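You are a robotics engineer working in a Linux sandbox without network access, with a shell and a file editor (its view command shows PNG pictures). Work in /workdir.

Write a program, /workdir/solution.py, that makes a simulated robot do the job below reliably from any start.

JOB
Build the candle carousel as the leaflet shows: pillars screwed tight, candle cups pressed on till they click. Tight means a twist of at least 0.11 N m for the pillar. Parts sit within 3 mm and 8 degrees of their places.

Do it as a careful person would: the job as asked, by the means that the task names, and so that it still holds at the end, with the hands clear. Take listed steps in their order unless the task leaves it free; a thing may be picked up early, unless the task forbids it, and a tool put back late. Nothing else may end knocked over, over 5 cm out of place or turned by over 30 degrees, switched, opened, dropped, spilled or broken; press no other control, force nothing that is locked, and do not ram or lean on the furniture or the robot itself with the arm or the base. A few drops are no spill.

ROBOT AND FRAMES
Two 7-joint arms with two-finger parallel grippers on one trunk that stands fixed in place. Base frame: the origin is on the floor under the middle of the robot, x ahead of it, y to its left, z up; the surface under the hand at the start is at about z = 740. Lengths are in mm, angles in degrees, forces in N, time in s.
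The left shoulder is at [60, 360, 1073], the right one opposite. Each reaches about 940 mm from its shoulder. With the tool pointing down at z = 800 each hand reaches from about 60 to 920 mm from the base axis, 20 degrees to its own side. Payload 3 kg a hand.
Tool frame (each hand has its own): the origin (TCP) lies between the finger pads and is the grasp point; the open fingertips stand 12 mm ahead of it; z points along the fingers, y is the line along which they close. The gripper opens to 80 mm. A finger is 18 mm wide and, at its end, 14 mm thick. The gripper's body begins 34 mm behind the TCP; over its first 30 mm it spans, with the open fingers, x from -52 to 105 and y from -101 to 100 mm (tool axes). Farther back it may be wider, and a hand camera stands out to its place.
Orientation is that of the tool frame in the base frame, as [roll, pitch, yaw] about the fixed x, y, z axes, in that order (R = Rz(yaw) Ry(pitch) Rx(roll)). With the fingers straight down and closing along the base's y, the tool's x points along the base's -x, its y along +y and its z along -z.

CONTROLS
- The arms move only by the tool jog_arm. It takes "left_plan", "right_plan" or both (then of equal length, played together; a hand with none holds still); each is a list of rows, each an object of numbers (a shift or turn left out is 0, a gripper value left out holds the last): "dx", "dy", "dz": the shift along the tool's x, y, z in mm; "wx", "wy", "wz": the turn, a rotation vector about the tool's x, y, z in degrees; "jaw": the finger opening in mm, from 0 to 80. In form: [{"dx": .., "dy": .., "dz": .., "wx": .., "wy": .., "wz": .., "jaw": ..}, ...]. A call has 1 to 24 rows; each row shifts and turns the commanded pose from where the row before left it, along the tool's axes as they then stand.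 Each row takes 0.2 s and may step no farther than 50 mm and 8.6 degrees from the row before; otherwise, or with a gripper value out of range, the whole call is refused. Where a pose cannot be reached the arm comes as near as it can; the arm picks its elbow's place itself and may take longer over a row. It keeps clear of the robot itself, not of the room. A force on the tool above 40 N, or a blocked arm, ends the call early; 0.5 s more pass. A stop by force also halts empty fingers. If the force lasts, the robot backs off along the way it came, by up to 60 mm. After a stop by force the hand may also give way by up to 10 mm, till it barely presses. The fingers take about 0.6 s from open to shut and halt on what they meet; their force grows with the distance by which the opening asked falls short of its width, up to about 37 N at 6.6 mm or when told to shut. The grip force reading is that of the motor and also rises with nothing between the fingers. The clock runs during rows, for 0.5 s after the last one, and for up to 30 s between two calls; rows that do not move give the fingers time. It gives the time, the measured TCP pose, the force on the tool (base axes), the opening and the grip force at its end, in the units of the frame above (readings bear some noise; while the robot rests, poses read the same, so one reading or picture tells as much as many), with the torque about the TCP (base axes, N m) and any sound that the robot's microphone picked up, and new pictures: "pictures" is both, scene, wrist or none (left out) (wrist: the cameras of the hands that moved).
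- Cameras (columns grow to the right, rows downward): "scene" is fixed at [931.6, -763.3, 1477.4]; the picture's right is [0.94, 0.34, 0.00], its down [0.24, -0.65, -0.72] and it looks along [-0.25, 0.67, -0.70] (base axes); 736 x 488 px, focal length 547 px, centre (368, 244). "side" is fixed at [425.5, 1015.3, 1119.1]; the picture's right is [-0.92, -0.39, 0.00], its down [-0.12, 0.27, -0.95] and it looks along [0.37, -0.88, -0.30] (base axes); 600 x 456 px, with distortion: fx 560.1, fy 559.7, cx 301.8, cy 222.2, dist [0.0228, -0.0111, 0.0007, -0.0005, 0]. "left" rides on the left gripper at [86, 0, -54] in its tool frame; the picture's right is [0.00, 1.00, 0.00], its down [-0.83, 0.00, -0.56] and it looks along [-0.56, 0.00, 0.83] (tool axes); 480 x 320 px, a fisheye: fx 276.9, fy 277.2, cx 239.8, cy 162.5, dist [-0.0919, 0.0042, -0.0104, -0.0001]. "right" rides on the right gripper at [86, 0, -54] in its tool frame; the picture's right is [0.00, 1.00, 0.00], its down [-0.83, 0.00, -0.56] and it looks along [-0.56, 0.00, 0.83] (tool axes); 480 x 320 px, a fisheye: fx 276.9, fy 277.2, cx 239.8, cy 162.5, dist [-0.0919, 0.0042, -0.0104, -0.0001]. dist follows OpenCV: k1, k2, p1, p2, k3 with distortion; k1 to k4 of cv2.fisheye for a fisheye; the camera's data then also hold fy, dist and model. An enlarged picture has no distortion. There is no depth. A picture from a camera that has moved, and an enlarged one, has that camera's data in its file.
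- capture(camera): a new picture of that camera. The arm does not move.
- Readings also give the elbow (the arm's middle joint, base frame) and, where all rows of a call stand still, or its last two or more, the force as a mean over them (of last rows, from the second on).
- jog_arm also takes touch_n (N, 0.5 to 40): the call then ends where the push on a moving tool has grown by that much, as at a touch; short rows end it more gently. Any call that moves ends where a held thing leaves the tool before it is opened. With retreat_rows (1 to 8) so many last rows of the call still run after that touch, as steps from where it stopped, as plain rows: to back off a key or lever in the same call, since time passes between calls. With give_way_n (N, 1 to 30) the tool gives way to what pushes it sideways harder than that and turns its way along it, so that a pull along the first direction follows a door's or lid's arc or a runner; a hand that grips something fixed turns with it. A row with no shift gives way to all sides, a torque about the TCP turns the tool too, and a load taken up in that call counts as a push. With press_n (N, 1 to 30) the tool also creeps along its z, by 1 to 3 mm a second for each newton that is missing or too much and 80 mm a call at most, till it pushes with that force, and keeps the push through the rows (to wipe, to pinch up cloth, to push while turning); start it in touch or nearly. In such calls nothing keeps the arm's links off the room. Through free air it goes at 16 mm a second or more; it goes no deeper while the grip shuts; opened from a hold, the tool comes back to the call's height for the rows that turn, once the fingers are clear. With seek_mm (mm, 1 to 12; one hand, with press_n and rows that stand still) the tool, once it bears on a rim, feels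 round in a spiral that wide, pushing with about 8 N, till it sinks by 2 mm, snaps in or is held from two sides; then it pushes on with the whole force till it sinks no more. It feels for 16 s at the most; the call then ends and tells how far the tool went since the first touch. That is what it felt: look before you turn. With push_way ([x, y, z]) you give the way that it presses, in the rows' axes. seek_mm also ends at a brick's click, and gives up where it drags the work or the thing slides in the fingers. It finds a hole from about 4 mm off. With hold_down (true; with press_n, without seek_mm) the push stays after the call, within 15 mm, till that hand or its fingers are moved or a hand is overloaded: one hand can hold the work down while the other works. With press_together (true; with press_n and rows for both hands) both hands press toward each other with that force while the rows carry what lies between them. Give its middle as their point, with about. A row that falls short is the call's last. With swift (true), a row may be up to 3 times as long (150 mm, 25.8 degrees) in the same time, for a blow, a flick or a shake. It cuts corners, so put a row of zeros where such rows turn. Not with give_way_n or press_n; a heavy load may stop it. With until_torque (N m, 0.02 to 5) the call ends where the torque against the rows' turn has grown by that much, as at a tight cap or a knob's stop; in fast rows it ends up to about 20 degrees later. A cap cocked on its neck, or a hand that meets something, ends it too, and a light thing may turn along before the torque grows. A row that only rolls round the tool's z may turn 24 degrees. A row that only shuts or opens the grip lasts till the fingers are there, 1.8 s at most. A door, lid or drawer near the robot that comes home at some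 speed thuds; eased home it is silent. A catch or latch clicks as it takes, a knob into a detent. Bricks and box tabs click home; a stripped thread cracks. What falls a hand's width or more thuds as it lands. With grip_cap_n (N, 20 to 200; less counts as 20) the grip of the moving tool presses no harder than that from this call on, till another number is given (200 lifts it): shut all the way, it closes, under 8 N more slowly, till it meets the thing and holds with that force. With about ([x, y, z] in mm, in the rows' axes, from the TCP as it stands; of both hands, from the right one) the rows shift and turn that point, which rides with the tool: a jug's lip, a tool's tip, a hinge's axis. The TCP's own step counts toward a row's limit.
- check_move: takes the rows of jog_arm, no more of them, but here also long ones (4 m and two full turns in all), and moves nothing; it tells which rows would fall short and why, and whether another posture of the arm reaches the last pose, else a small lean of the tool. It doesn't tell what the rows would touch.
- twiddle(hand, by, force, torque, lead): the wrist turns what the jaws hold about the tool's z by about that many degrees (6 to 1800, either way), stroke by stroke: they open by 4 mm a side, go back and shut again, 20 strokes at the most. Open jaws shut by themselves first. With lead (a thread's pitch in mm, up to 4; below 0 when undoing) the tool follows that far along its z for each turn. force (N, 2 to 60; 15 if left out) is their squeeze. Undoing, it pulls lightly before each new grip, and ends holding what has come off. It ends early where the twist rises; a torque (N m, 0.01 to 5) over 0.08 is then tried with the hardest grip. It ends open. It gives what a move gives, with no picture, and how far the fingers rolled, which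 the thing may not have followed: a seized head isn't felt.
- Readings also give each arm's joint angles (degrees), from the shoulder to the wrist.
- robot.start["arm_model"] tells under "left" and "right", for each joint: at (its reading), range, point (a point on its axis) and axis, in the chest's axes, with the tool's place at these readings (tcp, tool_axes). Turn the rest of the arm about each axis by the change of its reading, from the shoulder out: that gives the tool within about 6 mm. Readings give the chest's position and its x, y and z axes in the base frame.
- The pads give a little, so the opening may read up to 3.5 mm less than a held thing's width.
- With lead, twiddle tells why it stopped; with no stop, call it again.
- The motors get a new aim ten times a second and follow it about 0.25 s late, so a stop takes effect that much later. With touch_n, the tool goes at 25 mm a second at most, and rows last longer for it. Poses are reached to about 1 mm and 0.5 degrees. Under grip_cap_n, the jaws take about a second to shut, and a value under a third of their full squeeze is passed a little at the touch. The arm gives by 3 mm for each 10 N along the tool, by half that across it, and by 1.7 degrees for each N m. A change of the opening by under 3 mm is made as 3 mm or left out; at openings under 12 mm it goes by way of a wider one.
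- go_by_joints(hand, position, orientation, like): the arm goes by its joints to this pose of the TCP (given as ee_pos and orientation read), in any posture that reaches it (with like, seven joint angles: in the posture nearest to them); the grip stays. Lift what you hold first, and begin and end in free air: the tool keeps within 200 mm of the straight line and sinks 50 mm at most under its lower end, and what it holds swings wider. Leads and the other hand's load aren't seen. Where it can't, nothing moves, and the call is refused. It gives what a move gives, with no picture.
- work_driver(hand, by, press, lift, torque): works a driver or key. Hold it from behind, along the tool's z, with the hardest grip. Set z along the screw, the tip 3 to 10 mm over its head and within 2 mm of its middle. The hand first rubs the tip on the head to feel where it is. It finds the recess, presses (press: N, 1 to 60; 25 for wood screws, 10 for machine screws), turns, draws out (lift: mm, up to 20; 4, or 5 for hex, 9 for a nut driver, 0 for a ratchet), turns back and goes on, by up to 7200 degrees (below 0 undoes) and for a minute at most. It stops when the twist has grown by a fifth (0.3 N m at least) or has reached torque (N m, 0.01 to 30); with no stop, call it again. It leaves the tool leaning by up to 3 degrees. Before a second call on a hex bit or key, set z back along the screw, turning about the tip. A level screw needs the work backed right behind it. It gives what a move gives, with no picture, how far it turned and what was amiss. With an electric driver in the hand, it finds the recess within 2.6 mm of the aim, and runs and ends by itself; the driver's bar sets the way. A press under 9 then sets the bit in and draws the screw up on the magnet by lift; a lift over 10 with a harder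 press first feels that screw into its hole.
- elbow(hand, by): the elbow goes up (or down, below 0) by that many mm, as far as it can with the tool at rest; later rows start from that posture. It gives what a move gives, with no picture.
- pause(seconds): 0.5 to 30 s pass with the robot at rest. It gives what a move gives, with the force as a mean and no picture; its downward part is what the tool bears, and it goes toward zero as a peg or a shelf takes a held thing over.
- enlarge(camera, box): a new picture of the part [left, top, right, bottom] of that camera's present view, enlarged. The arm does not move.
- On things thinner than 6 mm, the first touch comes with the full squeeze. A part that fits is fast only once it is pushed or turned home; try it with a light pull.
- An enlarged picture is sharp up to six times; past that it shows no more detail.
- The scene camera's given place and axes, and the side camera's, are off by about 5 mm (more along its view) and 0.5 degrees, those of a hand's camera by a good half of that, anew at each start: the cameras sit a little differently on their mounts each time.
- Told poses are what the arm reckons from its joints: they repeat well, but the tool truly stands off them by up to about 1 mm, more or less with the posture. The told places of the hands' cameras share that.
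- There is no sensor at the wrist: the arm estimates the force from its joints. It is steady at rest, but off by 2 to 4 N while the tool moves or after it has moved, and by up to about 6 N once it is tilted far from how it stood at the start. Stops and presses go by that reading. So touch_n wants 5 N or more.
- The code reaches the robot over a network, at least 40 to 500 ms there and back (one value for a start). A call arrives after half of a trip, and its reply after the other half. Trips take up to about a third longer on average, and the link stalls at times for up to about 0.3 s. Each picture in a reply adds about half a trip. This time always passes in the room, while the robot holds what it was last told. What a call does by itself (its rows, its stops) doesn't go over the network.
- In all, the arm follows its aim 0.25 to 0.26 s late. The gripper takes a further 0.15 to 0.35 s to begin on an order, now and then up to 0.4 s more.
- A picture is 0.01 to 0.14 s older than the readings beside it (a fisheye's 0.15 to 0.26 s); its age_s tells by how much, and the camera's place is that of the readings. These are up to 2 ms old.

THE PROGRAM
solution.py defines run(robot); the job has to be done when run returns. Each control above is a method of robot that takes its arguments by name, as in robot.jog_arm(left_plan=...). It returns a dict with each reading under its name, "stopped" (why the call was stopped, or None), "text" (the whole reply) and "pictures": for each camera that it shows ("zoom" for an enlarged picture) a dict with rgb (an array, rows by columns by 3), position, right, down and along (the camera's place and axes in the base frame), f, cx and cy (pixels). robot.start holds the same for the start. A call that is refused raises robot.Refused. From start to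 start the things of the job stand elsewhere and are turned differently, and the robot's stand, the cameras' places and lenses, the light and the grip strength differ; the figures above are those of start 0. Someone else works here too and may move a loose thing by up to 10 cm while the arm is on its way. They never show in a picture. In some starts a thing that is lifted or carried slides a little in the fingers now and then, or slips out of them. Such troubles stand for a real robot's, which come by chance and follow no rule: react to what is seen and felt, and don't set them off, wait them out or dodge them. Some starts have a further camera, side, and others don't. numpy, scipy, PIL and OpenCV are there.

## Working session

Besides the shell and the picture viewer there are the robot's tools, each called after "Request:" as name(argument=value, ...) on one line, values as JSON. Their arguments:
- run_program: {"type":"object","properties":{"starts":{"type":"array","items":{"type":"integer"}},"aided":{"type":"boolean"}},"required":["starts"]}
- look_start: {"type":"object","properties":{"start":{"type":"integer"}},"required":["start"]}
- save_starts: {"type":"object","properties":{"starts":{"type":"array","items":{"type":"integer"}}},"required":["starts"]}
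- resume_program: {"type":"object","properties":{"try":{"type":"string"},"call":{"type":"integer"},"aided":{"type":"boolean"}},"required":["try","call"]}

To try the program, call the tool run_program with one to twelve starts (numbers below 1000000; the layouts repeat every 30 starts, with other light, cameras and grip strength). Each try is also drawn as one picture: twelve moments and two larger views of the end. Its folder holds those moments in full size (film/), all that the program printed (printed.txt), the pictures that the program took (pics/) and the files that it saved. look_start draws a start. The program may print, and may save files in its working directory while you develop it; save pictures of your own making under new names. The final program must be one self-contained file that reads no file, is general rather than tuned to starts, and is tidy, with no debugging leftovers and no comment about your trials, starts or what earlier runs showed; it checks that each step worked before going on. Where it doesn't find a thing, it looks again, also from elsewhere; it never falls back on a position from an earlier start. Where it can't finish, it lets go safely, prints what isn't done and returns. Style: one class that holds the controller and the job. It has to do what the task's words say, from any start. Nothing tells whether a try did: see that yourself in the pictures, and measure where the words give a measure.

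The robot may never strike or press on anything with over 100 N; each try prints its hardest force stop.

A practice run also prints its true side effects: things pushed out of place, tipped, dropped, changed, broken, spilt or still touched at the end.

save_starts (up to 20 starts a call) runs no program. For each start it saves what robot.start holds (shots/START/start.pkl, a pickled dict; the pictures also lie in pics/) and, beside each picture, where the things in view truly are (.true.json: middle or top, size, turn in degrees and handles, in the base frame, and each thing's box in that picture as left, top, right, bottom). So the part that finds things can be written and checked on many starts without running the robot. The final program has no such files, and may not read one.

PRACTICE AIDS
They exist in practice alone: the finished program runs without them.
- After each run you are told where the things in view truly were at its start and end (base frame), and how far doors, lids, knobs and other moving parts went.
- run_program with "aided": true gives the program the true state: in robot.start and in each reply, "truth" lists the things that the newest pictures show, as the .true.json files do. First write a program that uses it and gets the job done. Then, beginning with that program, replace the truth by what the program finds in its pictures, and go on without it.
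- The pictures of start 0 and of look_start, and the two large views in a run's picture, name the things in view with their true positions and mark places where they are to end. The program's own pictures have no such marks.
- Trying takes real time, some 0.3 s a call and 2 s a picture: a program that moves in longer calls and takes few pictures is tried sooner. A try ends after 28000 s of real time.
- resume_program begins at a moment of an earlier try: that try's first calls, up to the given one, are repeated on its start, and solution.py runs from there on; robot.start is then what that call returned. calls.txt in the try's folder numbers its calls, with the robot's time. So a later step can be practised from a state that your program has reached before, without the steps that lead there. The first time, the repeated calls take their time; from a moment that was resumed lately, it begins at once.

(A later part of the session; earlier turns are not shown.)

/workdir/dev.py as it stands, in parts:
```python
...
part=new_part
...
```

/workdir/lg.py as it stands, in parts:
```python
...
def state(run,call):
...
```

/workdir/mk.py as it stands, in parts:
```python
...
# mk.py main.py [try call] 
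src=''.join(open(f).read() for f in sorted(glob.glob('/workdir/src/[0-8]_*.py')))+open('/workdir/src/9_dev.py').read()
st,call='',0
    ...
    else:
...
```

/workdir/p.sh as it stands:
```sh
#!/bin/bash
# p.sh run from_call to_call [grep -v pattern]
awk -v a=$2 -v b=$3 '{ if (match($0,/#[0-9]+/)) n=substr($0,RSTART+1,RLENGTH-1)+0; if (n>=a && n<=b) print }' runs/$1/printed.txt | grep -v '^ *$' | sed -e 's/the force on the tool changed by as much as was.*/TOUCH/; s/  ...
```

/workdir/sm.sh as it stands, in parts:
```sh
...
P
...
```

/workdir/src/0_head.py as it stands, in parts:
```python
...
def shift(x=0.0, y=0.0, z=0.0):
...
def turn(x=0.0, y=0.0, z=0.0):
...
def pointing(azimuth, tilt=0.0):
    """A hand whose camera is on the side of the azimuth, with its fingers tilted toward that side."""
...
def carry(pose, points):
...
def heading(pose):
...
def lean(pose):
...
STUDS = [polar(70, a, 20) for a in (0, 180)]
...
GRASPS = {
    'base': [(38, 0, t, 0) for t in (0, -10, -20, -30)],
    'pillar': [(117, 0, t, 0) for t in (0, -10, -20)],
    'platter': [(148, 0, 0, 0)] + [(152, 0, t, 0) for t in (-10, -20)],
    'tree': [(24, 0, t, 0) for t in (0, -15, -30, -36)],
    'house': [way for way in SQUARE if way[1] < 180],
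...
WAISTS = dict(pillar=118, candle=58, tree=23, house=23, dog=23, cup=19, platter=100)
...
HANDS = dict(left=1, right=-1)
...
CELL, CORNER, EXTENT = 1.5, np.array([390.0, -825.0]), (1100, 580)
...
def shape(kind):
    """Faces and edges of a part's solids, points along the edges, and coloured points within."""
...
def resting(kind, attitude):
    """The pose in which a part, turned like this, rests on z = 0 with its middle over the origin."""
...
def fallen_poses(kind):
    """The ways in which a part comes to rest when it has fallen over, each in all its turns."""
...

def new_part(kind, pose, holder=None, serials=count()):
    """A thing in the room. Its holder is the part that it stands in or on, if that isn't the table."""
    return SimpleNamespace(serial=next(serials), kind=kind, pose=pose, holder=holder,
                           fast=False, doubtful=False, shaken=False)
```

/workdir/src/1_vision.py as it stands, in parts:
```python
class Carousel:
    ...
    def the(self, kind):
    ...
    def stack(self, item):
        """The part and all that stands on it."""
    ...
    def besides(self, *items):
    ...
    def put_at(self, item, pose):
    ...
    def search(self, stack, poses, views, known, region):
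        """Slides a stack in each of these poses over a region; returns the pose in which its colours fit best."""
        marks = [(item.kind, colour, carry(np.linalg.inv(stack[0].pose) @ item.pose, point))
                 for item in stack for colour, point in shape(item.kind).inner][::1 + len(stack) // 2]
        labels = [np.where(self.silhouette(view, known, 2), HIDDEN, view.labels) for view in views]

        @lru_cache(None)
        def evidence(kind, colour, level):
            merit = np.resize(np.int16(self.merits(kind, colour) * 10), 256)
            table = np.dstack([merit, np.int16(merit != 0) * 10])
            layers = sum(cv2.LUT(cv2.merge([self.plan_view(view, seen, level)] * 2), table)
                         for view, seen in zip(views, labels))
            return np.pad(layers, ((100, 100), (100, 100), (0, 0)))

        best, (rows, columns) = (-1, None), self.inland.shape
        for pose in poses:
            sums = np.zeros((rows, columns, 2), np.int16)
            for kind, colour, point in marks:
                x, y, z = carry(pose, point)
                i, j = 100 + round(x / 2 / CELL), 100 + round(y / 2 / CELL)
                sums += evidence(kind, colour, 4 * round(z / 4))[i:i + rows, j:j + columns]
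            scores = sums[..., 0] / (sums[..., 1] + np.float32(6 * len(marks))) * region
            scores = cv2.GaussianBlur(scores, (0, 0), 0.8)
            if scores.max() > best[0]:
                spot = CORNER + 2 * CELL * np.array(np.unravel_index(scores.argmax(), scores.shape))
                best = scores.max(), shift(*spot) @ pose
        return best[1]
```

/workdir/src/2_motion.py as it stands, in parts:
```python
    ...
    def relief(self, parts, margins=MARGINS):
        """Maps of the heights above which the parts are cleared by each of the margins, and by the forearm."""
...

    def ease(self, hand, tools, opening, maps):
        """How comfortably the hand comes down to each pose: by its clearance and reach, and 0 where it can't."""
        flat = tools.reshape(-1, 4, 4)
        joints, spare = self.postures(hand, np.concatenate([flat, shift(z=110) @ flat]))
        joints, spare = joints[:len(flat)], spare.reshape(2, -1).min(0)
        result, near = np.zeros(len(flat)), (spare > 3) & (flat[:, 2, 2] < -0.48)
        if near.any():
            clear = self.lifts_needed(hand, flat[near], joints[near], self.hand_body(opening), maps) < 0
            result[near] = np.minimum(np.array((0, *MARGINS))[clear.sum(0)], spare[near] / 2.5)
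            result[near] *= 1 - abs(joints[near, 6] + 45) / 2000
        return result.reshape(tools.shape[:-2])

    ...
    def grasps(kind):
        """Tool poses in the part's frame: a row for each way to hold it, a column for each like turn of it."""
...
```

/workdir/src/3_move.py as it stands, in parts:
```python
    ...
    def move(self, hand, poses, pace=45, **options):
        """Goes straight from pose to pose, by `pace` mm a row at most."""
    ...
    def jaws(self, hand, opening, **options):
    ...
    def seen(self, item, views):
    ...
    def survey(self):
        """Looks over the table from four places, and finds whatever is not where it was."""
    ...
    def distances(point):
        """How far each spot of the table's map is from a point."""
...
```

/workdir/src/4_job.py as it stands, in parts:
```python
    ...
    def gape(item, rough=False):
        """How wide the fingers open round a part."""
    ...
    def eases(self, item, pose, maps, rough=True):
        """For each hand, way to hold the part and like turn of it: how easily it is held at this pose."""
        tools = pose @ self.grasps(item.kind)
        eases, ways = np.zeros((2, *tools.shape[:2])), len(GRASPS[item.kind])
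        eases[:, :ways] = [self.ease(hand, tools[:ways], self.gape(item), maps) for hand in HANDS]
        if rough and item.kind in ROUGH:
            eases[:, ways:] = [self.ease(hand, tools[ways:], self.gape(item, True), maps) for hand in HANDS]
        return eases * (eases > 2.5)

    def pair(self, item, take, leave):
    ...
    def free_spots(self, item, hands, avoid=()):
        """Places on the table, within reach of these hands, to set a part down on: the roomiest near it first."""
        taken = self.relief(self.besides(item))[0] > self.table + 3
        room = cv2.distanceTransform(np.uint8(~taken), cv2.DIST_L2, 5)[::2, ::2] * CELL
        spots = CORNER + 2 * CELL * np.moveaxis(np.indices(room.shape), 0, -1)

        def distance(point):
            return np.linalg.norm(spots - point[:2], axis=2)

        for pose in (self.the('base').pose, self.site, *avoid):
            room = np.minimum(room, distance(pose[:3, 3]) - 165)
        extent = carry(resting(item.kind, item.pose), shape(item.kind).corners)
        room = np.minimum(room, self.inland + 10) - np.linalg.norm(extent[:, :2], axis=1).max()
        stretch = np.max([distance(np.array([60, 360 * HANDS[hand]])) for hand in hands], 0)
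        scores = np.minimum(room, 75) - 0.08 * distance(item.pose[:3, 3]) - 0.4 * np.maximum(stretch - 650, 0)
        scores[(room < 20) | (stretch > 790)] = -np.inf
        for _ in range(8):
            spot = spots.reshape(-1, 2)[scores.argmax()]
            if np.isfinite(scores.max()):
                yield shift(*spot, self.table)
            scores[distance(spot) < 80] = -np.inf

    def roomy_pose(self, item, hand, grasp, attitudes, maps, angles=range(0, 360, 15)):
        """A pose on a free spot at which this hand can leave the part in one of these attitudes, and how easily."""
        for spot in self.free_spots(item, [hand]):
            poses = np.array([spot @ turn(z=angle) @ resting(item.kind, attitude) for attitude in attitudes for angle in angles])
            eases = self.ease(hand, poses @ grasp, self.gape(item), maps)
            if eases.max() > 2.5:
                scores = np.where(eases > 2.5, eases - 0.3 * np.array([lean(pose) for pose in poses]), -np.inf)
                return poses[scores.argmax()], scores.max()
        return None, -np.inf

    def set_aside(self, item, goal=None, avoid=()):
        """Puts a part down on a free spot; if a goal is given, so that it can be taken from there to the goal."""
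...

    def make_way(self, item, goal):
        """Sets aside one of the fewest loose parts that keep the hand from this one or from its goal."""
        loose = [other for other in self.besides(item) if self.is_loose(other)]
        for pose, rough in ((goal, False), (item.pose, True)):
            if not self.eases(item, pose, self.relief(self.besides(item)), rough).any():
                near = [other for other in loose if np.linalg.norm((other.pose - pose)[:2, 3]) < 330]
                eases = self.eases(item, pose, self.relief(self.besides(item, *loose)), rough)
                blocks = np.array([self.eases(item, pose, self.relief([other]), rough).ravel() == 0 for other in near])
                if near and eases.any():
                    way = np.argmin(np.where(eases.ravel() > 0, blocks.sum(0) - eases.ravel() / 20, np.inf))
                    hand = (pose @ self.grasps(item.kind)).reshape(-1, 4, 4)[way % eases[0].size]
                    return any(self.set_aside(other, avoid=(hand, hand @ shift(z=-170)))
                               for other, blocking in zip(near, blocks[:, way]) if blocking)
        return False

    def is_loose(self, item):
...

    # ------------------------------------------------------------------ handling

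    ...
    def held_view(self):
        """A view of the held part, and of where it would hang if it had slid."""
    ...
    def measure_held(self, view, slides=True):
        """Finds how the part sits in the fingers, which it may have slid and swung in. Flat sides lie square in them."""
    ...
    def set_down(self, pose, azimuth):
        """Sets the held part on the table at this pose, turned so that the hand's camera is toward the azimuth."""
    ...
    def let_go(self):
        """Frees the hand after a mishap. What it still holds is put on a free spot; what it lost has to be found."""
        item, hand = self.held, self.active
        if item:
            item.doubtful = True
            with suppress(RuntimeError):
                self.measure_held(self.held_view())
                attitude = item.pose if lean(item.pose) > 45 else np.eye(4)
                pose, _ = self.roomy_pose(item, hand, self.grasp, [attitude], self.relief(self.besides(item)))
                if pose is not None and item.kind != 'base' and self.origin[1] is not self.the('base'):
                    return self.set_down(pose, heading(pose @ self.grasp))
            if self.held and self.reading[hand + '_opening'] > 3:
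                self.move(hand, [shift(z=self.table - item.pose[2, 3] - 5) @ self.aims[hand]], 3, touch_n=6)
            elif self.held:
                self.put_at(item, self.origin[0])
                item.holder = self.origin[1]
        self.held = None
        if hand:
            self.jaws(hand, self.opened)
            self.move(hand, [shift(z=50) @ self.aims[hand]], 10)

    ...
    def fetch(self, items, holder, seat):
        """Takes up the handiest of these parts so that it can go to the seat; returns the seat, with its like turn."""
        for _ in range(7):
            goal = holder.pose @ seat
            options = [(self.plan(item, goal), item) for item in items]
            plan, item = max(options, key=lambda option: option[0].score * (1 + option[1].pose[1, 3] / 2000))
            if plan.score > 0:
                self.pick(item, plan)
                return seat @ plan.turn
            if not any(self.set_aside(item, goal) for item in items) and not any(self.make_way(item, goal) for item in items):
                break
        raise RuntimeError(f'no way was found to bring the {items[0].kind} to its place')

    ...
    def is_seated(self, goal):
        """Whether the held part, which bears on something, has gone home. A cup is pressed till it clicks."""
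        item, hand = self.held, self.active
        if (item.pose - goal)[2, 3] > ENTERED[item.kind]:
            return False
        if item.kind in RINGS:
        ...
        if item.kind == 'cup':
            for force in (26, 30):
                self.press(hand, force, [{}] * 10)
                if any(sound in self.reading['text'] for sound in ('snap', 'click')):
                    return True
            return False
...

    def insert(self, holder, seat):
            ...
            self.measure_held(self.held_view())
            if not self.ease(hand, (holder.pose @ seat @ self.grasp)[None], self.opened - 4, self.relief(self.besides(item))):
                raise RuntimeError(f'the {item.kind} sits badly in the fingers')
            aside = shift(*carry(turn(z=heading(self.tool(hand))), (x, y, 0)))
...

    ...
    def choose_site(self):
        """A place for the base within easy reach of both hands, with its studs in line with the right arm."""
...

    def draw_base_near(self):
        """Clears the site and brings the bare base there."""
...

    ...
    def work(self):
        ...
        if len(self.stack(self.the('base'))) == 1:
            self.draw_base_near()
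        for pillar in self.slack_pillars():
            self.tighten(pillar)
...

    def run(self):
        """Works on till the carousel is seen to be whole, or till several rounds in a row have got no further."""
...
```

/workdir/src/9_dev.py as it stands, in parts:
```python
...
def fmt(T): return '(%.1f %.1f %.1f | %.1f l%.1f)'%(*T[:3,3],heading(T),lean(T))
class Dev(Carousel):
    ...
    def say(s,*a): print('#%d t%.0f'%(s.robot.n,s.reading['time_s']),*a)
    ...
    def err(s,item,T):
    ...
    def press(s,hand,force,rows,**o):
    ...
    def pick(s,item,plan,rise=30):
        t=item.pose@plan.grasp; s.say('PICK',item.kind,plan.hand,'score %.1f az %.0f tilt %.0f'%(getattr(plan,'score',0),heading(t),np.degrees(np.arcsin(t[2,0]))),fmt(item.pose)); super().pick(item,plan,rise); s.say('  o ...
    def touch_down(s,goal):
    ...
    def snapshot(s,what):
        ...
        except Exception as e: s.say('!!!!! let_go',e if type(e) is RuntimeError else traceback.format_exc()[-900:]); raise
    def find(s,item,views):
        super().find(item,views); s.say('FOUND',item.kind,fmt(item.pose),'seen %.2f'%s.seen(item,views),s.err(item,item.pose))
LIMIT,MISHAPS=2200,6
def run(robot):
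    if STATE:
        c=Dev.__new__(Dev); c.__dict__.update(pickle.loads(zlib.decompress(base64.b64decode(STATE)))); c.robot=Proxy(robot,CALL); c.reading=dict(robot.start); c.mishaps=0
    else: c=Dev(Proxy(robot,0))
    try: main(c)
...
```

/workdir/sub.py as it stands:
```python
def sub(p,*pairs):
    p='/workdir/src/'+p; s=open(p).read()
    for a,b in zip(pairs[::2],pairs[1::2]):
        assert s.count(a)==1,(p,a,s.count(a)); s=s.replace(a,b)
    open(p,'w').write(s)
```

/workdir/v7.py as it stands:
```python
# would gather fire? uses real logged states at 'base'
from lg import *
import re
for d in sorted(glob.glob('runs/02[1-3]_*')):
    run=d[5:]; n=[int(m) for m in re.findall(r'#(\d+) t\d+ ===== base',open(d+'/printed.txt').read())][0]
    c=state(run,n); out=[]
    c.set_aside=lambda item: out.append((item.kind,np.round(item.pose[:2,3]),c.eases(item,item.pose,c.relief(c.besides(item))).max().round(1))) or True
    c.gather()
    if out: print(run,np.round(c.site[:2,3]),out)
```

```bash
cd /workdir && tail -8 src/0_head.py; head -3 src/1_vision.py; python3 - <<'E'
from sub import sub
sub('0_head.py','''def new_part(''','''def corners_of(item):
    return carry(item.pose, shape(item.kind).corners)


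def new_part(''')
sub('4_job.py','''        spots = CORNER + 2 * CELL * np.moveaxis(np.indices(room.shape), 0, -1)

        def distance(point):
            return np.linalg.norm(spots - point[:2], axis=2)

        for pose in (self.the('base').pose, self.site, *avoid):
            room = np.minimum(room, distance(pose[:3, 3]) - 165)''','''        for pose in (self.the('base').pose, self.site, *avoid):
            room = np.minimum(room, self.distances(pose[:3, 3]) - 165)''',
"np.max([distance(np.array([60, 360 * HANDS[hand]])) for hand in hands], 0)","np.max([self.distances((60, 360 * HANDS[hand])) for hand in hands], 0)",
"0.08 * distance(item.pose[:3, 3])","0.08 * self.distances(item.pose[:3, 3])",
"spot = spots.reshape(-1, 2)[scores.argmax()]","spot = CORNER + 2 * CELL * np.array(np.unravel_index(scores.argmax(), scores.shape))",
"scores[distance(spot) < 80]","scores[self.distances(spot) < 80]",
"for force in (26, 30):\n                self.press(hand, force, [{}] * 10)","for force in (14, 20, 26, 30):\n                self.press(hand, force, [{}] * 8)",
'''    def make_way(self, item, goal):''','''    def make_way(self, item, goal=None):''',
"for pose, rough in ((goal, False), (item.pose, True)):","for pose, rough in ((goal, False), (item.pose, True))[goal is None:]:",
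'''    def draw_base_near(self):''','''    def gather(self):
        """Fetches nearer each part that the hands will no longer get to once the pillars and the platter stand."""
        towers = [new_part('pillar', self.site @ turn(z=angle) @ seat) for angle in (-25, 0, 10) for seat in STUDS]
        towers.append(new_part('platter', self.site @ shift(z=24)))
        maps = self.relief(towers + [item for item in self.parts if item.kind in ('leaflet', 'rack')])
        for item in self.parts:
            if self.is_loose(item) and not item.holder and not self.eases(item, item.pose, maps).any():
                for _ in range(4):
                    if self.set_aside(item) or not self.make_way(item):
                        break

    def draw_base_near(self):''',
'''            self.draw_base_near()
''','''            self.gather()
            self.draw_base_near()
''')
sub('9_dev.py','''    def find(s,item,views):
        super().find(item,views); s.say('FOUND',item.kind,fmt(item.pose),'seen %.2f'%s.seen(item,views),s.err(item,item.pose))''','''    def find(s,item,views,*a):
        super().find(item,views,*a); s.say('FOUND',item.kind,fmt(item.pose),'seen %.2f'%s.seen(item,views),s.err(item,item.pose))
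    def gather(s): s.snapshot('gather'); return super().gather()''',
"c.mishaps=0\n","c.mishaps=0; [p.__dict__.setdefault('shaken',False) for p in c.parts]\n")
E
export OMP_NUM_THREADS=1 OPENBLAS_NUM_THREADS=1; time python3 v7.py
```

```text
def new_part(kind, pose, holder=None, serials=count()):
    """A thing in the room. Its holder is the part that it stands in or on, if that isn't the table."""
    return SimpleNamespace(serial=next(serials), kind=kind, pose=pose, holder=holder,
                           fast=False, doubtful=False, shaken=False)


class Carousel:
    """The controller and the job. A step that goes wrong raises RuntimeError, and is tried again after a new look."""

021_start121 [672. -90.] [('dog', array([620., -60.]), np.float64(12.0))]
021_start127 [660. -30.] [('cup', array([608.,  10.]), np.float64(12.0))]
021_start131 [660.  30.] [('cup', array([569.,  34.]), np.float64(12.0))]
023_start168 [660. -30.] [('cup', array([599., -27.]), np.float64(12.0))]
023_start171 [648.  40.] [('cup', array([870.,  -2.]), np.float64(2.8))]
023_start175 [648. -70.] [('cup', array([634., -79.]), np.float64(12.0))]
real	1m2.105s
user	0m59.877s
sys	0m2.180s
```

```bash
cd /workdir && cat m_part.py; cat > m_until.py <<'E'
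def main(c):
    global MISHAPS
    MISHAPS=2
    c.run()
E
python3 mk.py m_until.py 023_start164 393
```

```text
def main(c):
    if not STATE:
        b=[t for t in c.robot.truth if t['name']=='carousel base'][0]['centre']
        G={(673,-16):'A',(708,-8):'A',(730,-10):'B',(744,-1):'B',(744,-50):'C',(757,4):'C'}
        c.group=G[min(G,key=lambda p:np.hypot(p[0]-b[0],p[1]-b[1]))]
        c.site=c.the('base').pose; c.survey(); c.draw_base_near()
    kinds=dict(A=['cup','candle'],B=['platter','tree','house','dog'],C=['pillar','platter','beam','fan'])[c.group]
    fails=0
    while [s for s in c.empty_seats() if s[0] in kinds]:
        step=[s for s in c.empty_seats() if s[0] in kinds][0]
        try: c.mount(*step)
        except RuntimeError as e:
            c.say('!!!!!',e); fails+=1
            if c.held or fails>1: return
            c.lift(40); c.survey()
    for hand in HANDS: c.park(hand)
```

Request:
resume_program(try="023_start164", call=393, aided=true)

```text
start 164: the program ran to its end; ended at 1055 s after 44 calls; force stops 0; side effects: none; picture: runs/024_start164/film.png
truly, at the start (base frame, mm): carousel base middle [737.0, 98.0, 761.0], turned 82.0 degrees; carousel platter middle [605.0, 334.0, 825.0], turned -5.0 degrees; dog figure middle [682.0, -217.0, 763.0], turned -19.0 degrees; doghouse figure middle [579.0, -84.0, 762.0], turned -20.0 degrees; fir tree figure middle [621.0, -130.0, 766.0], turned 118.0 degrees; crossbeam middle [651.0, 582.0, 746.0], turned -96.0 degrees; fan wheel middle [811.0, 429.0, 765.0], turned 70.0 degrees; red candle middle [760.0, -104.0, 786.0], turned -94.0 degrees; red candle middle [757.0, -146.0, 786.0], turned -94.0 degrees; red candle middle [754.0, -188.0, 786.0], turned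 -94.0 degrees; red candle middle [751.0, -230.0, 786.0], turned -94.0 degrees; pillar middle [747.0, -278.0, 819.0], turned -4.0 degrees; pillar middle [743.0, -327.0, 819.0], turned -4.0 degrees; candle cup middle [556.0, -10.0, 754.0], turned -37.0 degrees; candle cup middle [824.0, -91.0, 754.0], turned 94.0 degrees; candle cup middle [871.0, -164.0, 754.0], turned -64.0 degrees
truly, at the end (base frame, mm): carousel base middle [699.0, 45.0, 761.0], turned 162.0 degrees; carousel platter middle [699.0, 46.0, 849.0], turned -14.0 degrees; dog figure middle [693.0, 12.0, 793.0], turned -15.0 degrees; doghouse figure middle [731.0, 55.0, 792.0], turned -13.0 degrees; fir tree figure middle [675.0, 69.0, 796.0], turned -16.0 degrees; crossbeam middle [651.0, 582.0, 746.0], turned -96.0 degrees; fan wheel middle [811.0, 429.0, 765.0], turned 70.0 degrees; red candle middle [760.0, -104.0, 786.0], turned -94.0 degrees; red candle middle [757.0, -146.0, 786.0], turned -94.0 degrees; red candle middle [754.0, -188.0, 786.0], turned -94.0 degrees; red candle middle [751.0, -230.0, 786.0], turned -94.0 degrees; pillar middle [765.0, 24.0, 832.0], turned 2.0 degrees; pillar middle [632.0, 67.0, 832.0], turned 42.0 degrees; candle cup middle [777.0, 85.0, 774.0], turned 157.0 degrees; candle cup middle [811.0, -128.0, 754.0], turned -177.0 degrees; candle cup middle [958.0, -178.0, 754.0], turned -53.0 degrees
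```

```bash
cd /workdir && W=150 ./p.sh 024_start164 393 500 'glide\|fit [lbrf]' | head -50
```

```text
#393 t910 ===== work cpu 1
#404 t943 fit cup W q0.29 (956.8 -174.4 740.0 | -0.1 l0.0) d [-0.4 0.5 0. ] err -1.2 3.6 0.0
#404 t943 fit cup W q0.02 (824.6 -90.2 740.0 | 0.2 l0.0) d [0. 0. 0.] 
#404 t943 fit cup W q0.17 (813.4 -126.6 740.0 | -0.0 l0.0) d [ 0.4 -3.6 0. ] err 2.4 1.4 0.0
#404 t943 fit cup W q0.22 (814.5 -112.5 757.5 | 72.4 l105.0) d [11. 20. 0.] err -0.6 2.6 -0.1
#404 t943 fit cup W q0.14 (806.3 -130.2 768.0 | -180.0 l180.0) d [-3.7 -4.2 0. ] err -4.7 -2.2 0.0
#404 t943 FOUND cup (814.5 -112.5 757.5 | 72.4 l105.0) seen 0.83 err -0.6 2.6 -0.1
#408 t964 fit cup W q0.44 (816.0 -112.6 757.5 | 72.2 l105.0) d [ 1.6 -0.1 0. ] err 0.9 2.5 -0.1
#408 t964 fit cup W q0.17 (811.0 -126.6 740.0 | 0.2 l0.0) d [ 1. -0.6 0. ] err 0.0 1.4 0.0
#408 t964 fit cup W q0.44 (816.0 -112.6 757.5 | 72.5 l105.0) d [14.7 20.1 0. ] err 0.9 2.5 -0.1
#408 t964 fit cup W q0.19 (810.0 -130.4 768.0 | 179.9 l180.0) d [-3. -4.4 0. ] err -1.0 -2.4 0.0
#408 t964 FOUND cup (816.0 -112.6 757.5 | 72.2 l105.0) seen 0.63 err 0.9 2.5 -0.1
#411 t973 fit cup W q0.36 (814.8 -112.2 757.5 | 72.3 l105.0) d [-1.2 0.5 0. ] err -0.3 2.9 -0.1
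#411 t973 fit cup W q0.16 (813.0 -125.8 740.0 | 0.1 l0.0) d [ 3. -2.8 0. ] err 2.0 2.2 0.0
#411 t973 fit cup W q0.36 (815.2 -112.2 757.5 | 70.2 l105.0) d [ 5.7 20.8 0. ] err -0.3 3.1 -0.1
#411 t973 fit cup W q0.18 (811.6 -125.0 768.0 | 179.6 l180.0) d [-1.4 -2. 0. ] err 0.6 3.0 0.0
#411 t973 FOUND cup (814.8 -112.2 757.5 | 72.3 l105.0) seen 0.78 err -0.3 2.9 -0.1
#412 t973 fit cup W q0.40 (814.7 -113.0 759.2 | 78.7 l106.6) d [-0.1 -0.8 1.7] err -0.5 2.3 1.2
#412 t973 !!!!! the fallen cup cannot be taken up
#412 t973 ===== mishap cpu 29
Looking again, because the fallen cup cannot be taken up.
#414 t984 ===== work cpu 29
#425 t1016 fit cup W q0.32 (957.1 -174.5 740.0 | -0.0 l0.0) d [ 0.3 -0.1 0. ] err -0.9 3.5 0.0
#425 t1016 fit cup W q0.26 (813.7 -113.2 759.2 | 79.0 l106.6) d [-0.9 -0.2 0. ] err -1.3 2.0 1.2
#425 t1016 !!!!! the fallen cup cannot be taken up
#425 t1016 ===== mishap cpu 36
Looking again, because the fallen cup cannot be taken up.
#425 t1016 ===== work cpu 36
#437 t1054 fit cup W q0.31 (956.9 -174.8 740.0 | -0.0 l0.0) d [-0.2 -0.3 0. ] err -1.1 3.2 0.0
#437 t1054 fit cup W q0.23 (814.1 -111.9 759.2 | 79.4 l106.6) d [0.3 1.3 0. ] err -0.9 3.3 1.2
#437 t1054 !!!!! the fallen cup cannot be taken up
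#437 t1054 ===== mishap cpu 44
Traceback (most recent call last):
 File "solution.py", line 1580, in work
 try: return super().work()
 ~~~~~~~~~~~~^^
 File "solution.py", line 1464, in work
 self.stand_up(item)
 ~~~~~~~~~~~~~^^^^^^
 File "solution.py", line 1043, in stand_up
 raise RuntimeError(f'the fallen {item.kind} cannot be taken up')
RuntimeError: the fallen cup cannot be taken up
During handling of the above exception, another exception occurred:
Traceback (most recent call last):
 File "solution.py", line 1597, in run
 try: main(c)
 ~~~~^^^
 File "solution.py", line 1605, in main
 c.run()
 ~~~~~^^
```

```bash
cd /workdir && python3 - <<'E'
from sub import sub
s=open('/workdir/src/4_job.py').read()
a=s.index("    def make_way("); b=s.index("    # ------------------------------------------------------------------ handling")
s=s[:a]+'''    def make_way(self, item, tools):
        """If the hands get to none of these poses round a part, sets aside one of the fewest parts that are to blame."""
        def eases(parts):
            maps = self.relief(parts)
            return np.concatenate([self.ease(hand, tools, self.gape(item), maps) for hand in HANDS])

        tools = tools.reshape(-1, 4, 4)
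        near = [other for other in self.besides(item)
                if self.is_loose(other) and np.linalg.norm((other.pose - tools[0])[:2, 3]) < 330]
        at_best = eases(self.besides(item, *near))
        if eases(self.besides(item)).any() or not at_best.any():
            return False
        blocks = np.array([eases([other]) == 0 for other in near])
        way = np.argmin(np.where(at_best > 0, blocks.sum(0) - at_best / 20, np.inf))
        tool = tools[way % len(tools)]
        return any(self.set_aside(other, avoid=(tool, tool @ shift(z=-170)))
                   for other, blocking in zip(near, blocks[:, way]) if blocking)

    def is_loose(self, item):
        return item.kind in GRASPS and item not in self.stack(self.the('base'))

    def stand_up(self, item):
        """Takes a fallen part across its axis and swings it upright; failing that, lays it so that this can be done."""
        maps, slant = self.relief(self.besides(item)), lean(item.pose)
        waist = (item.pose @ shift(z=WAISTS[item.kind]))[:3, 3]
        waist[2] = max(waist[2], self.table + 16.5)
        side = np.degrees(np.arctan2(item.pose[1, 2], item.pose[0, 2]))
        quarters = range(0, 360, 90 if item.kind == 'cup' else 180)
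        ways = list(product(quarters, (0, -20, 20), (50, 42, 25, 0, -25, -31, -35)))
        tools = np.array([shift(*waist) @ pointing(side + quarter + askew, tilt) for quarter, askew, tilt in ways])
        level, options = turn(z=-side) @ item.pose, []
        swings = [turn(y=end - slant) @ level for end in ((100, 115) if slant > 150 else range(0, 31, 6))]
        for hand in HANDS:
            for (quarter, askew, tilt), tool, take in zip(ways, tools, self.ease(hand, tools, self.gape(item), maps)):
                if take:
                    plan = SimpleNamespace(hand=hand, grasp=np.linalg.inv(item.pose) @ tool, rough=False)
                    options.append((take - abs(askew) / 4 - abs(tilt) / 25 - 200, plan, [level], range(140, 221, 20)))
                    if quarter % 180 == askew == 0 and abs(tilt) > 30:
                        options.append((take, plan, swings, range(0, 360, 15)))
        for _, plan, attitudes, angles in sorted(options, key=lambda option: -option[0]):
            pose = self.roomy_pose(item, plan.hand, plan.grasp, attitudes, maps, angles)
            if pose is not None:
                self.pick(item, plan)
                self.set_down(pose, heading(pose @ plan.grasp))
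                item.doubtful = True
                return self.put_at(item, shift(*pose[:2, 3], self.table) if lean(pose) < 45 else pose)
        if not self.make_way(item, tools):
            raise RuntimeError(f'the fallen {item.kind} cannot be taken up')
        return self.stand_up(item)

'''+s[b:]
open('/workdir/src/4_job.py','w').write(s)
sub('4_job.py','''leave the part in one of these attitudes, and how easily."""''','''leave the part in one of these attitudes, or None."""''',
'''            if eases.max() > 2.5:
                scores = np.where(eases > 2.5, eases - 0.3 * np.array([lean(pose) for pose in poses]), -np.inf)
                return poses[scores.argmax()], scores.max()
        return None, -np.inf''','''            if eases.any():
                return poses[np.where(eases, eases - 0.3 * np.array([lean(pose) for pose in poses]), -np.inf).argmax()]
        return None''',
"pose, _ = self.roomy_pose(","pose = self.roomy_pose(",
"        return eases * (eases > 2.5)\n","        return eases\n",
"if self.set_aside(item) or not self.make_way(item):","if self.set_aside(item) or not self.make_way(item, item.pose @ self.grasps(item.kind)):",
'''            if not any(self.set_aside(item, goal) for item in items) and not any(self.make_way(item, goal) for item in items):
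                break''','''            grasps = self.grasps(item.kind)
            if not (any(self.set_aside(item, goal) for item in items)
                    or self.make_way(item, goal @ grasps[:len(GRASPS[item.kind])])
                    or any(self.make_way(item, item.pose @ grasps) for item in items)):
                break''',
'''            if not self.ease(hand, (holder.pose @ seat @ self.grasp)[None], self.opened - 4, self.relief(self.besides(item))):
''','''            tools = (holder.pose @ seat @ self.grasp)[None]
            if not self.ease(hand, tools, self.opened - 4, self.relief(self.besides(item)), 0):
''')
sub('2_motion.py','def ease(self, hand, tools, opening, maps):','def ease(self, hand, tools, opening, maps, least=2.5):',
"and 0 where it can't.","and 0 if under the least.",
"return result.reshape(tools.shape[:-2])","return (result * (result > least)).reshape(tools.shape[:-2])")
E
grep -n "self.ease(" src/*.py | cut -c1-170
cat > v8.py <<'E'
from lg import *
import time
c=state('024_start164',414); item=[p for p in c.parts if lean(p.pose)>45][0]
def pick(item,plan,*a): t=item.pose@plan.grasp; c.g=plan.grasp; c.i=item; print('pick',item.kind,plan.hand,'az %.0f tilt %.0f'%(heading(t),np.degrees(np.arcsin(t[2,0]))))
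def sd(pose,az): t=pose@c.g; print('  down',fmt(pose),'az %.0f tilt %.0f'%(heading(t),np.degrees(np.arcsin(t[2,0])))); c.put_at(c.i,pose); c.i.holder=None
c.pick=pick; c.set_down=sd
for k in range(3):
    t=time.time(); c.stand_up(item); print(time.time()-t)
    if lean(item.pose)<45: break
E
python3 v8.py
```

```text
src/3_move.py:242:        eases = np.array([self.ease(hand, row, 60, maps) * (1 - back / 400) for (hand, back), row in zip(ways, tools)])
src/4_job.py:13:        eases[:, :ways] = [self.ease(hand, tools[:ways], self.gape(item), maps) for hand in HANDS]
src/4_job.py:15:            eases[:, ways:] = [self.ease(hand, tools[ways:], self.gape(item, True), maps) for hand in HANDS]
src/4_job.py:55:            eases = self.ease(hand, poses @ grasp, self.gape(item), maps)
src/4_job.py:87:            return np.concatenate([self.ease(hand, tools, self.gape(item), maps) for hand in HANDS])
src/4_job.py:116:            for (quarter, askew, tilt), tool, take in zip(ways, tools, self.ease(hand, tools, self.gape(item), maps)):
src/4_job.py:346:            if not self.ease(hand, tools, self.opened - 4, self.relief(self.besides(item)), 0):
src/4_job.py:387:        at_ring = self.ease('right', sites @ shift(y=-34, z=56) @ pointing(-90, -33), 35, self.relief(fixed))
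pick candle right az -124 tilt 0
  down (606.0 -270.0 740.0 | -90.0 l0.0) az -120 tilt 0
pick cup right az -178 tilt 0
  down (637.3 -360.4 758.1 | 46.7 l106.6) az 150 tilt 0
2.915879964828491
pick cup right az 130 tilt 25
  down (637.3 -360.4 758.1 | 46.7 l106.6) az 130 tilt 25
0.28214573860168457
pick cup right az 130 tilt 25
  down (637.3 -360.4 758.1 | 46.7 l106.6) az 130 tilt 25
0.26187682151794434
```

```bash
cd /workdir && cat > v9.py <<'E'
from lg import *
c=state('024_start164',414); maps=c.relief([c.the('leaflet')])
for kind in WAISTS:
  for fam in list(fallen_poses(kind))[:2 if kind=='cup' else 1]:
    p=part(kind,shift(640,-360,740)@fam[0]); slant=lean(p.pose); side=np.degrees(np.arctan2(p.pose[1,2],p.pose[0,2])); level=turn(z=-side)@p.pose
    w=(p.pose@shift(z=WAISTS[kind]))[:3,3]; w0=w[2]; w[2]=max(w[2],756.5); print(kind,'slant %.0f waist z %.1f'%(slant,w0-740))
    for q in (0,180):
        for tilt in (50,42,-31,-35):
            tool=shift(*w)@pointing(side+q,tilt); g=np.linalg.inv(p.pose)@tool
            def best(att):
                P=np.array([shift(640,-360,740)@turn(z=a)@resting(kind,att) for a in range(0,360,15)]); e=c.ease('right',P@g,c.gape(p),maps); t=P[0]@g
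                return '%.0f(n%d t%.0f z%.0f)'%(e.max(),(e>0).sum(),np.degrees(np.arcsin(t[2,0])),t[2,3]-740)
            sw=[best(turn(y=end-slant)@level) for end in ((100,115) if slant>150 else (0,12,24,30))]
            if not all(s.startswith('0(') for s in sw): print('  q',q,'tilt',tilt,'take',best(level),'leave',*sw)
E
python3 v9.py
```

```text
pillar slant 90 waist z 11.0
  q 0 tilt -31 take 11(n12 t-31 z16) leave 12(n16 t59 z118) 12(n17 t47 z119) 12(n21 t35 z115) 12(n21 t29 z110)
  q 0 tilt -35 take 0(n0 t-35 z16) leave 12(n17 t55 z118) 12(n19 t43 z119) 12(n21 t31 z115) 12(n20 t25 z110)
  q 180 tilt 50 take 12(n14 t50 z16) leave 11(n12 t-40 z118) 12(n16 t-28 z119) 12(n20 t-16 z115) 12(n20 t-10 z110)
  q 180 tilt 42 take 12(n17 t42 z16) leave 11(n10 t-48 z118) 12(n12 t-36 z119) 12(n16 t-24 z115) 12(n19 t-18 z110)
candle slant 90 waist z 6.5
  q 0 tilt -31 take 11(n12 t-31 z16) leave 12(n14 t59 z58) 12(n17 t47 z60) 12(n19 t35 z60) 12(n21 t29 z58)
  q 0 tilt -35 take 0(n0 t-35 z16) leave 12(n17 t55 z58) 12(n17 t43 z60) 12(n19 t31 z60) 12(n21 t25 z58)
  q 180 tilt 50 take 12(n17 t50 z16) leave 11(n11 t-40 z58) 12(n14 t-28 z60) 12(n18 t-16 z60) 12(n20 t-10 z58)
  q 180 tilt 42 take 12(n17 t42 z16) leave 11(n11 t-48 z58) 11(n12 t-36 z60) 12(n16 t-24 z60) 12(n16 t-18 z58)
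tree slant 95 waist z 11.0
  q 0 tilt -31 take 11(n12 t-31 z17) leave 0(n0 t64 z23) 12(n17 t52 z25) 12(n17 t40 z27) 12(n19 t34 z28)
  q 0 tilt -35 take 0(n0 t-35 z17) leave 0(n0 t60 z23) 12(n17 t48 z25) 12(n17 t36 z27) 12(n19 t30 z28)
  q 180 tilt 50 take 12(n17 t50 z17) leave 0(n0 t-45 z23) 11(n12 t-33 z25) 12(n16 t-21 z27) 12(n16 t-15 z28)
  q 180 tilt 42 take 12(n17 t42 z17) leave 0(n0 t-53 z23) 0(n0 t-41 z25) 11(n12 t-29 z27) 12(n15 t-23 z28)
house slant 87 waist z 12.4
  q 0 tilt -31 take 11(n12 t-31 z16) leave 12(n17 t56 z23) 12(n17 t44 z26) 12(n19 t32 z27) 12(n21 t26 z28)
  q 0 tilt -35 take 0(n0 t-35 z16) leave 12(n17 t52 z23) 12(n17 t40 z26) 12(n19 t28 z27) 12(n21 t22 z28)
  q 180 tilt 50 take 12(n17 t50 z16) leave 11(n11 t-37 z23) 12(n14 t-25 z26) 12(n18 t-13 z27) 12(n20 t-7 z28)
  q 180 tilt 42 take 12(n17 t42 z16) leave 0(n0 t-45 z23) 11(n12 t-33 z26) 12(n16 t-21 z27) 12(n16 t-15 z28)
dog slant 84 waist z 13.5
  q 0 tilt -31 take 11(n12 t-31 z16) leave 12(n17 t53 z23) 12(n17 t41 z26) 12(n19 t29 z27) 12(n21 t23 z27)
  q 0 tilt -35 take 0(n0 t-35 z16) leave 12(n17 t49 z23) 12(n17 t37 z26) 12(n21 t25 z27) 12(n20 t19 z27)
  q 180 tilt 50 take 12(n17 t50 z16) leave 11(n12 t-34 z23) 12(n15 t-22 z26) 12(n20 t-10 z27) 11(n20 t-4 z27)
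  q 180 tilt 42 take 12(n17 t42 z16) leave 0(n0 t-42 z23) 11(n12 t-30 z26) 12(n16 t-18 z27) 12(n19 t-12 z27)
cup slant 105 waist z 12.6
  q 0 tilt -31 take 11(n12 t-31 z16) leave 0(n0 t74 z18) 0(n0 t62 z21) 12(n17 t50 z22) 12(n17 t44 z23)
  q 0 tilt -35 take 0(n0 t-35 z16) leave 0(n0 t70 z18) 0(n0 t58 z21) 12(n17 t46 z22) 12(n17 t40 z23)
  q 180 tilt 50 take 12(n17 t50 z16) leave 0(n0 t-55 z18) 0(n0 t-43 z21) 11(n12 t-31 z22) 12(n14 t-25 z23)
  q 180 tilt 42 take 12(n17 t42 z16) leave 0(n0 t-63 z18) 0(n0 t-51 z21) 0(n0 t-39 z22) 11(n12 t-33 z23)
cup slant 180 waist z 9.0
  q 0 tilt -31 take 11(n12 t-31 z16) leave 4(n17 t49 z15) 12(n19 t34 z17)
  q 0 tilt -35 take 0(n0 t-35 z16) leave 4(n17 t45 z15) 12(n19 t30 z17)
  q 180 tilt 50 take 12(n17 t50 z16) leave 4(n12 t-30 z15) 12(n16 t-15 z17)
  q 180 tilt 42 take 12(n17 t42 z16) leave 0(n0 t-38 z15) 12(n15 t-23 z17)
platter slant 105 waist z 24.0
  q 0 tilt -31 take 11(n12 t-31 z24) leave 0(n0 t74 z100) 0(n0 t62 z108) 12(n17 t50 z112) 12(n17 t44 z112)
  q 0 tilt -35 take 11(n11 t-35 z24) leave 0(n0 t70 z100) 12(n17 t58 z108) 12(n17 t46 z112) 12(n19 t40 z112)
  q 180 tilt 50 take 12(n17 t50 z24) leave 11(n10 t-55 z100) 11(n12 t-43 z108) 12(n15 t-31 z112) 12(n15 t-25 z112)
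  q 180 tilt 42 take 12(n17 t42 z24) leave 0(n0 t-63 z100) 11(n11 t-51 z108) 11(n12 t-39 z112) 12(n14 t-33 z112)
```

```bash
cd /workdir && cat > v10.py <<'E'
from lg import *
c=state('024_start164',414); maps=c.relief([c.the('leaflet')])
for x,y in ((580,-360),(640,-360),(700,-360),(780,-360),(620,-550),(620,-180)):
    S=np.arange(-180,180,15)
    e=np.max([c.ease('right',np.array([shift(x,y,756.5)@pointing(s+q,t) for s in S]),40,maps) for q,t in ((0,-31),(180,50),(180,42))],0)
    print(x,y,'no:',S[e==0])
E
python3 v10.py
```

```text
580 -360 no: [-180 -165 -150 -135  135  150  165]
640 -360 no: [-180 -165 -150  135  150  165]
700 -360 no: [-180 -165  135  165]
780 -360 no: [-180 -165  -45  -30  -15    0   15   30   45   60  165]
620 -550 no: [-180 -165  120  135  150  165]
620 -180 no: [-180 -165 -150 -135  150  165]
```

```bash
cd /workdir && python3 - <<'E'
from sub import sub
sub('4_job.py',"(50, 42, 25, 0, -25, -31, -35)","(50, 42, 25, 0, -20, -31)","range(140, 221, 20)","(-105, -90, -75, 75, 90, 105)")
E
python3 v8.py; python3 mk.py m_until.py 024_start164 414
```

```text
pick candle right az -124 tilt 0
  down (606.0 -270.0 740.0 | -90.0 l0.0) az -120 tilt 0
pick cup right az -178 tilt 0
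  down (623.5 -356.0 758.1 | 111.7 l106.6) az -145 tilt 0
2.7065200805664062
pick cup right az 105 tilt 50
  down (622.5 -374.5 744.5 | 72.9 l24.0) az -105 tilt -33
0.3860664367675781
```

Request:
resume_program(try="024_start164", call=414, aided=true)

```text
start 164: the program ran to its end; ended at 1391 s after 143 calls; force stops 0; side effects: none; picture: runs/025_start164/film.png
truly, at the start (base frame, mm): carousel base middle [737.0, 98.0, 761.0], turned 82.0 degrees; carousel platter middle [605.0, 334.0, 825.0], turned -5.0 degrees; dog figure middle [682.0, -217.0, 763.0], turned -19.0 degrees; doghouse figure middle [579.0, -84.0, 762.0], turned -20.0 degrees; fir tree figure middle [621.0, -130.0, 766.0], turned 118.0 degrees; crossbeam middle [651.0, 582.0, 746.0], turned -96.0 degrees; fan wheel middle [811.0, 429.0, 765.0], turned 70.0 degrees; red candle middle [760.0, -104.0, 786.0], turned -94.0 degrees; red candle middle [757.0, -146.0, 786.0], turned -94.0 degrees; red candle middle [754.0, -188.0, 786.0], turned -94.0 degrees; red candle middle [751.0, -230.0, 786.0], turned -94.0 degrees; pillar middle [747.0, -278.0, 819.0], turned -4.0 degrees; pillar middle [743.0, -327.0, 819.0], turned -4.0 degrees; candle cup middle [556.0, -10.0, 754.0], turned -37.0 degrees; candle cup middle [824.0, -91.0, 754.0], turned 94.0 degrees; candle cup middle [871.0, -164.0, 754.0], turned -64.0 degrees
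truly, at the end (base frame, mm): carousel base middle [699.0, 46.0, 761.0], turned 162.0 degrees; carousel platter middle [699.0, 46.0, 849.0], turned -14.0 degrees; dog figure middle [693.0, 13.0, 793.0], turned -14.0 degrees; doghouse figure middle [731.0, 56.0, 792.0], turned -13.0 degrees; fir tree figure middle [675.0, 69.0, 796.0], turned -16.0 degrees; crossbeam middle [651.0, 582.0, 746.0], turned -96.0 degrees; fan wheel middle [811.0, 429.0, 765.0], turned 70.0 degrees; red candle middle [760.0, -104.0, 786.0], turned -94.0 degrees; red candle middle [601.0, -271.0, 778.0], turned -90.0 degrees; red candle middle [754.0, -188.0, 786.0], turned -94.0 degrees; red candle middle [751.0, -230.0, 786.0], turned -94.0 degrees; pillar middle [766.0, 25.0, 832.0], turned 2.0 degrees; pillar middle [632.0, 67.0, 832.0], turned 43.0 degrees; candle cup middle [777.0, 86.0, 774.0], turned 157.0 degrees; candle cup middle [740.0, -32.0, 774.0], turned -77.0 degrees; candle cup middle [958.0, -178.0, 754.0], turned -53.0 degrees
```

```bash
cd /workdir && ./sm.sh 025_start164; W=150 ./p.sh 025_start164 414 600 'glide\|fit \|#[0-9]* right\|^ *File\|^ *[a-z~^]' | head -60
```

```text
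025_start164  work@414 [can r0] t0.1 [cup r-0] SLID(#450 l106.5 dz2) t2.2 work@454 [cup r50] t1.9 work@488 cup@507 [cup r-10] t2.1* cup@529
   !!#529 t1295 !!!!! no way was found to bring the cup to its place
    work@531 cup@544
   !!#544 t1342 !!!!! no way was found to bring the cup to its place
    work@544 cup@557
   !!#557 t1391 !!!!! no way was found to bring the cup to its place
   * end@557
#414 t984 ===== work cpu 1
#425 t1018 PICK candle right score 19.2 az -124 tilt 0 (756.9 -143.6 748.0 | -94.1 l0.0)
#434 t1042 HELD candle (758.6 -142.2 778.6 | -94.1 l0.0) d [0.3 0.7 0. ] err 1.6 3.8 4.1
#434 t1042 opening 12.2 27.0 joints [33.3, 51.5, -21.4, 79.4, 20.8, 53.0, -49.1]
#436 t1048 HELD candle (602.9 -266.3 764.8 | -90.1 l0.2) d [0.2 0.2 0.2] err 1.0 3.7 3.3
#438 t1054 touch 0.1 off [-0.1 0.7] [-0.3 -0.3] az -120
#438 t1054 release candle (602.7 -267.3 740.0 | -89.9 l0.0)
#440 t1057 PICK cup right score 0.0 az -178 tilt -0 (813.9 -112.3 759.2 | 78.9 l106.6)
#448 t1072 HELD cup (814.1 -112.8 789.1 | 80.8 l106.6) d [ 0. -0. 0.] err -4.6 6.3 0.1
#448 t1072 opening 28.1 27.2 joints [31.3, 70.4, -27.2, 53.2, 29.2, 61.9, 2.7]
#450 t1079 HELD cup (622.4 -355.6 784.6 | 113.7 l106.5) d [-1. -2.8 1.6] err -5.6 -0.4 1.6
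#452 t1084 touch 2.2 off [-1.2 -2.6] [ 0.2 -0.1] az -147
#452 t1084 release cup (623.7 -353.2 758.1 | 111.7 l106.6)
#454 t1087 ===== work cpu 16
#465 t1118 FOUND cup (628.9 -356.3 757.5 | 122.3 l105.0) seen 0.80 err 0.2 2.3 -0.1
#469 t1140 FOUND cup (628.9 -355.8 757.5 | 125.3 l105.0) seen 0.80 err 0.7 3.2 -0.1
#472 t1149 FOUND cup (628.6 -355.9 757.5 | 124.8 l105.0) seen 0.86 err 0.3 3.0 -0.1
#473 t1149 PICK cup right score 0.0 az 124 tilt 50 (628.6 -356.1 758.2 | 134.2 l104.7)
#481 t1174 HELD cup (626.9 -357.9 787.2 | 134.3 l104.7) d [-0.5 -0.9 -0.7] err -0.6 0.8 0.7
#481 t1174 opening 28.7 27.0 joints [11.4, 56.9, -30.7, 84.3, 53.3, 95.7, 18.4]
#484 t1182 HELD cup (624.4 -367.3 768.9 | 71.7 l18.5) d [-0.6 2.1 1.3] err 0.7 3.9 2.2
#486 t1187 touch 1.9 off [-1.4 2.8] [ 0.7 -0.5] az -105
#486 t1187 release cup (626.5 -370.7 743.4 | 72.0 l18.0)
#488 t1190 ===== work cpu 45
#500 t1223 FOUND cup (623.7 -375.7 740.0 | -0.0 l0.0) seen 0.89 err 0.7 2.3 0.0
#503 t1243 FOUND cup (624.3 -374.8 740.0 | -0.2 l0.0) seen 0.68 err 1.3 3.2 0.0
#506 t1252 FOUND cup (623.5 -374.7 740.0 | 0.3 l0.0) seen 0.65 err 0.5 3.3 0.0
#507 t1252 ===== cup cpu 67
#507 t1252 PICK cup right score 18.1 az -75 tilt -10 (623.5 -374.7 740.0 | 0.3 l0.0)
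#514 t1270 HELD cup (622.9 -374.3 770.2 | 0.3 l0.0) d [0.1 0.3 0.3] err -0.1 3.7 0.2
#514 t1270 opening 21.5 26.8 joints [17.1, 32.4, -19.7, 119.1, 33.7, 38.2, -133.9]
#517 t1275 HELD cup (736.4 -31.8 803.2 | -3.0 l0.3) d [-0. -1. 0.5] err -0.6 3.1 1.2
#519 t1279 HELD cup (736.0 -29.9 789.3 | -2.9 l0.3) d [ 0. 1.1 -0.5] err -1.0 4.0 1.3
#522 t1284 touch 2.1 off [-1.3 -0.7] [0.1 0.4] az -78
#523 t1286 PROUD cup 6 [2. 0.3 0.3]
#524 t1288 PROUD cup 14 [1.7 0.7 0.4]
#525 t1290 PROUD cup 20 [0.2 1.1 0.4]
#529 t1295 ===== cup cpu 74
#529 t1295 !!!!! no way was found to bring the cup to its place
#529 t1295 ===== mishap cpu 77
Looking again, because no way was found to bring the cup to its place.
#531 t1301 ===== work cpu 77
#544 t1342 ===== cup cpu 84
#544 t1342 !!!!! no way was found to bring the cup to its place
#544 t1342 ===== mishap cpu 87
Looking again, because no way was found to bring the cup to its place.
#544 t1342 ===== work cpu 87
#557 t1391 ===== cup cpu 93
#557 t1391 !!!!! no way was found to bring the cup to its place
#557 t1391 ===== mishap cpu 95
RuntimeError: no way was found to bring the cup to its place
During handling of the above exception, another exception occurred:
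Traceback (most recent call last):
SystemExit
#557 t1391 ===== end cpu 95
```

```bash
cd /workdir && cat > m_drop.py <<'E'
def main(c):
    b=[t for t in c.robot.truth if t['name']=='carousel base'][0]['centre']
    G={(673,-16):[('tree',45),('house',45),('dog',45)],(757,-40):[('candle',0),('pillar',0),('candle',14)],(762,10):[('platter',0),('fan',0),('beam',0),('pillar',14)],(719,140):[('dog',-32),('cup',45),('platter',40)]}
    todo=G[min(G,key=lambda p:np.hypot(p[0]-b[0],p[1]-b[1]))]
    c.survey(); c.site=c.choose_site()
    for kind,tilt in todo:
        c.snapshot('drop'+kind)
        maps=c.relief(c.parts)
        opts=[(c.plan(i,i.pose),i) for i in c.parts if i.kind==kind and lean(i.pose)<45]
        plan,item=max(opts,key=lambda o:o[0].score)
        if plan.score<=0: c.say('no plan',kind); continue
        try:
            c.pick(item,plan,27); h=c.active
            if tilt: c.move(h,[shift(z=8)@c.aims[h]@turn(y=tilt)])
            c.jaws(h,c.opened); c.jaws(h,0); c.measure_held(c.held_view())
        except RuntimeError as e: c.say('!!!!!',e); c.let_go()
        for _ in range(5):
            c.snapshot('work')
            try:
                c.survey(); fallen=[i for i in c.parts if lean(i.pose)>45]
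                c.say('TRUE',[(t['name'][-9:],t['centre'],t['tilt']) for t in c.robot.truth if t['tilt']>5])
                if not fallen: break
                c.stand_up(fallen[0])
            except RuntimeError as e: c.say('!!!!!',e); c.let_go()
E
python3 mk.py m_drop.py
```

```text
(no output)
```

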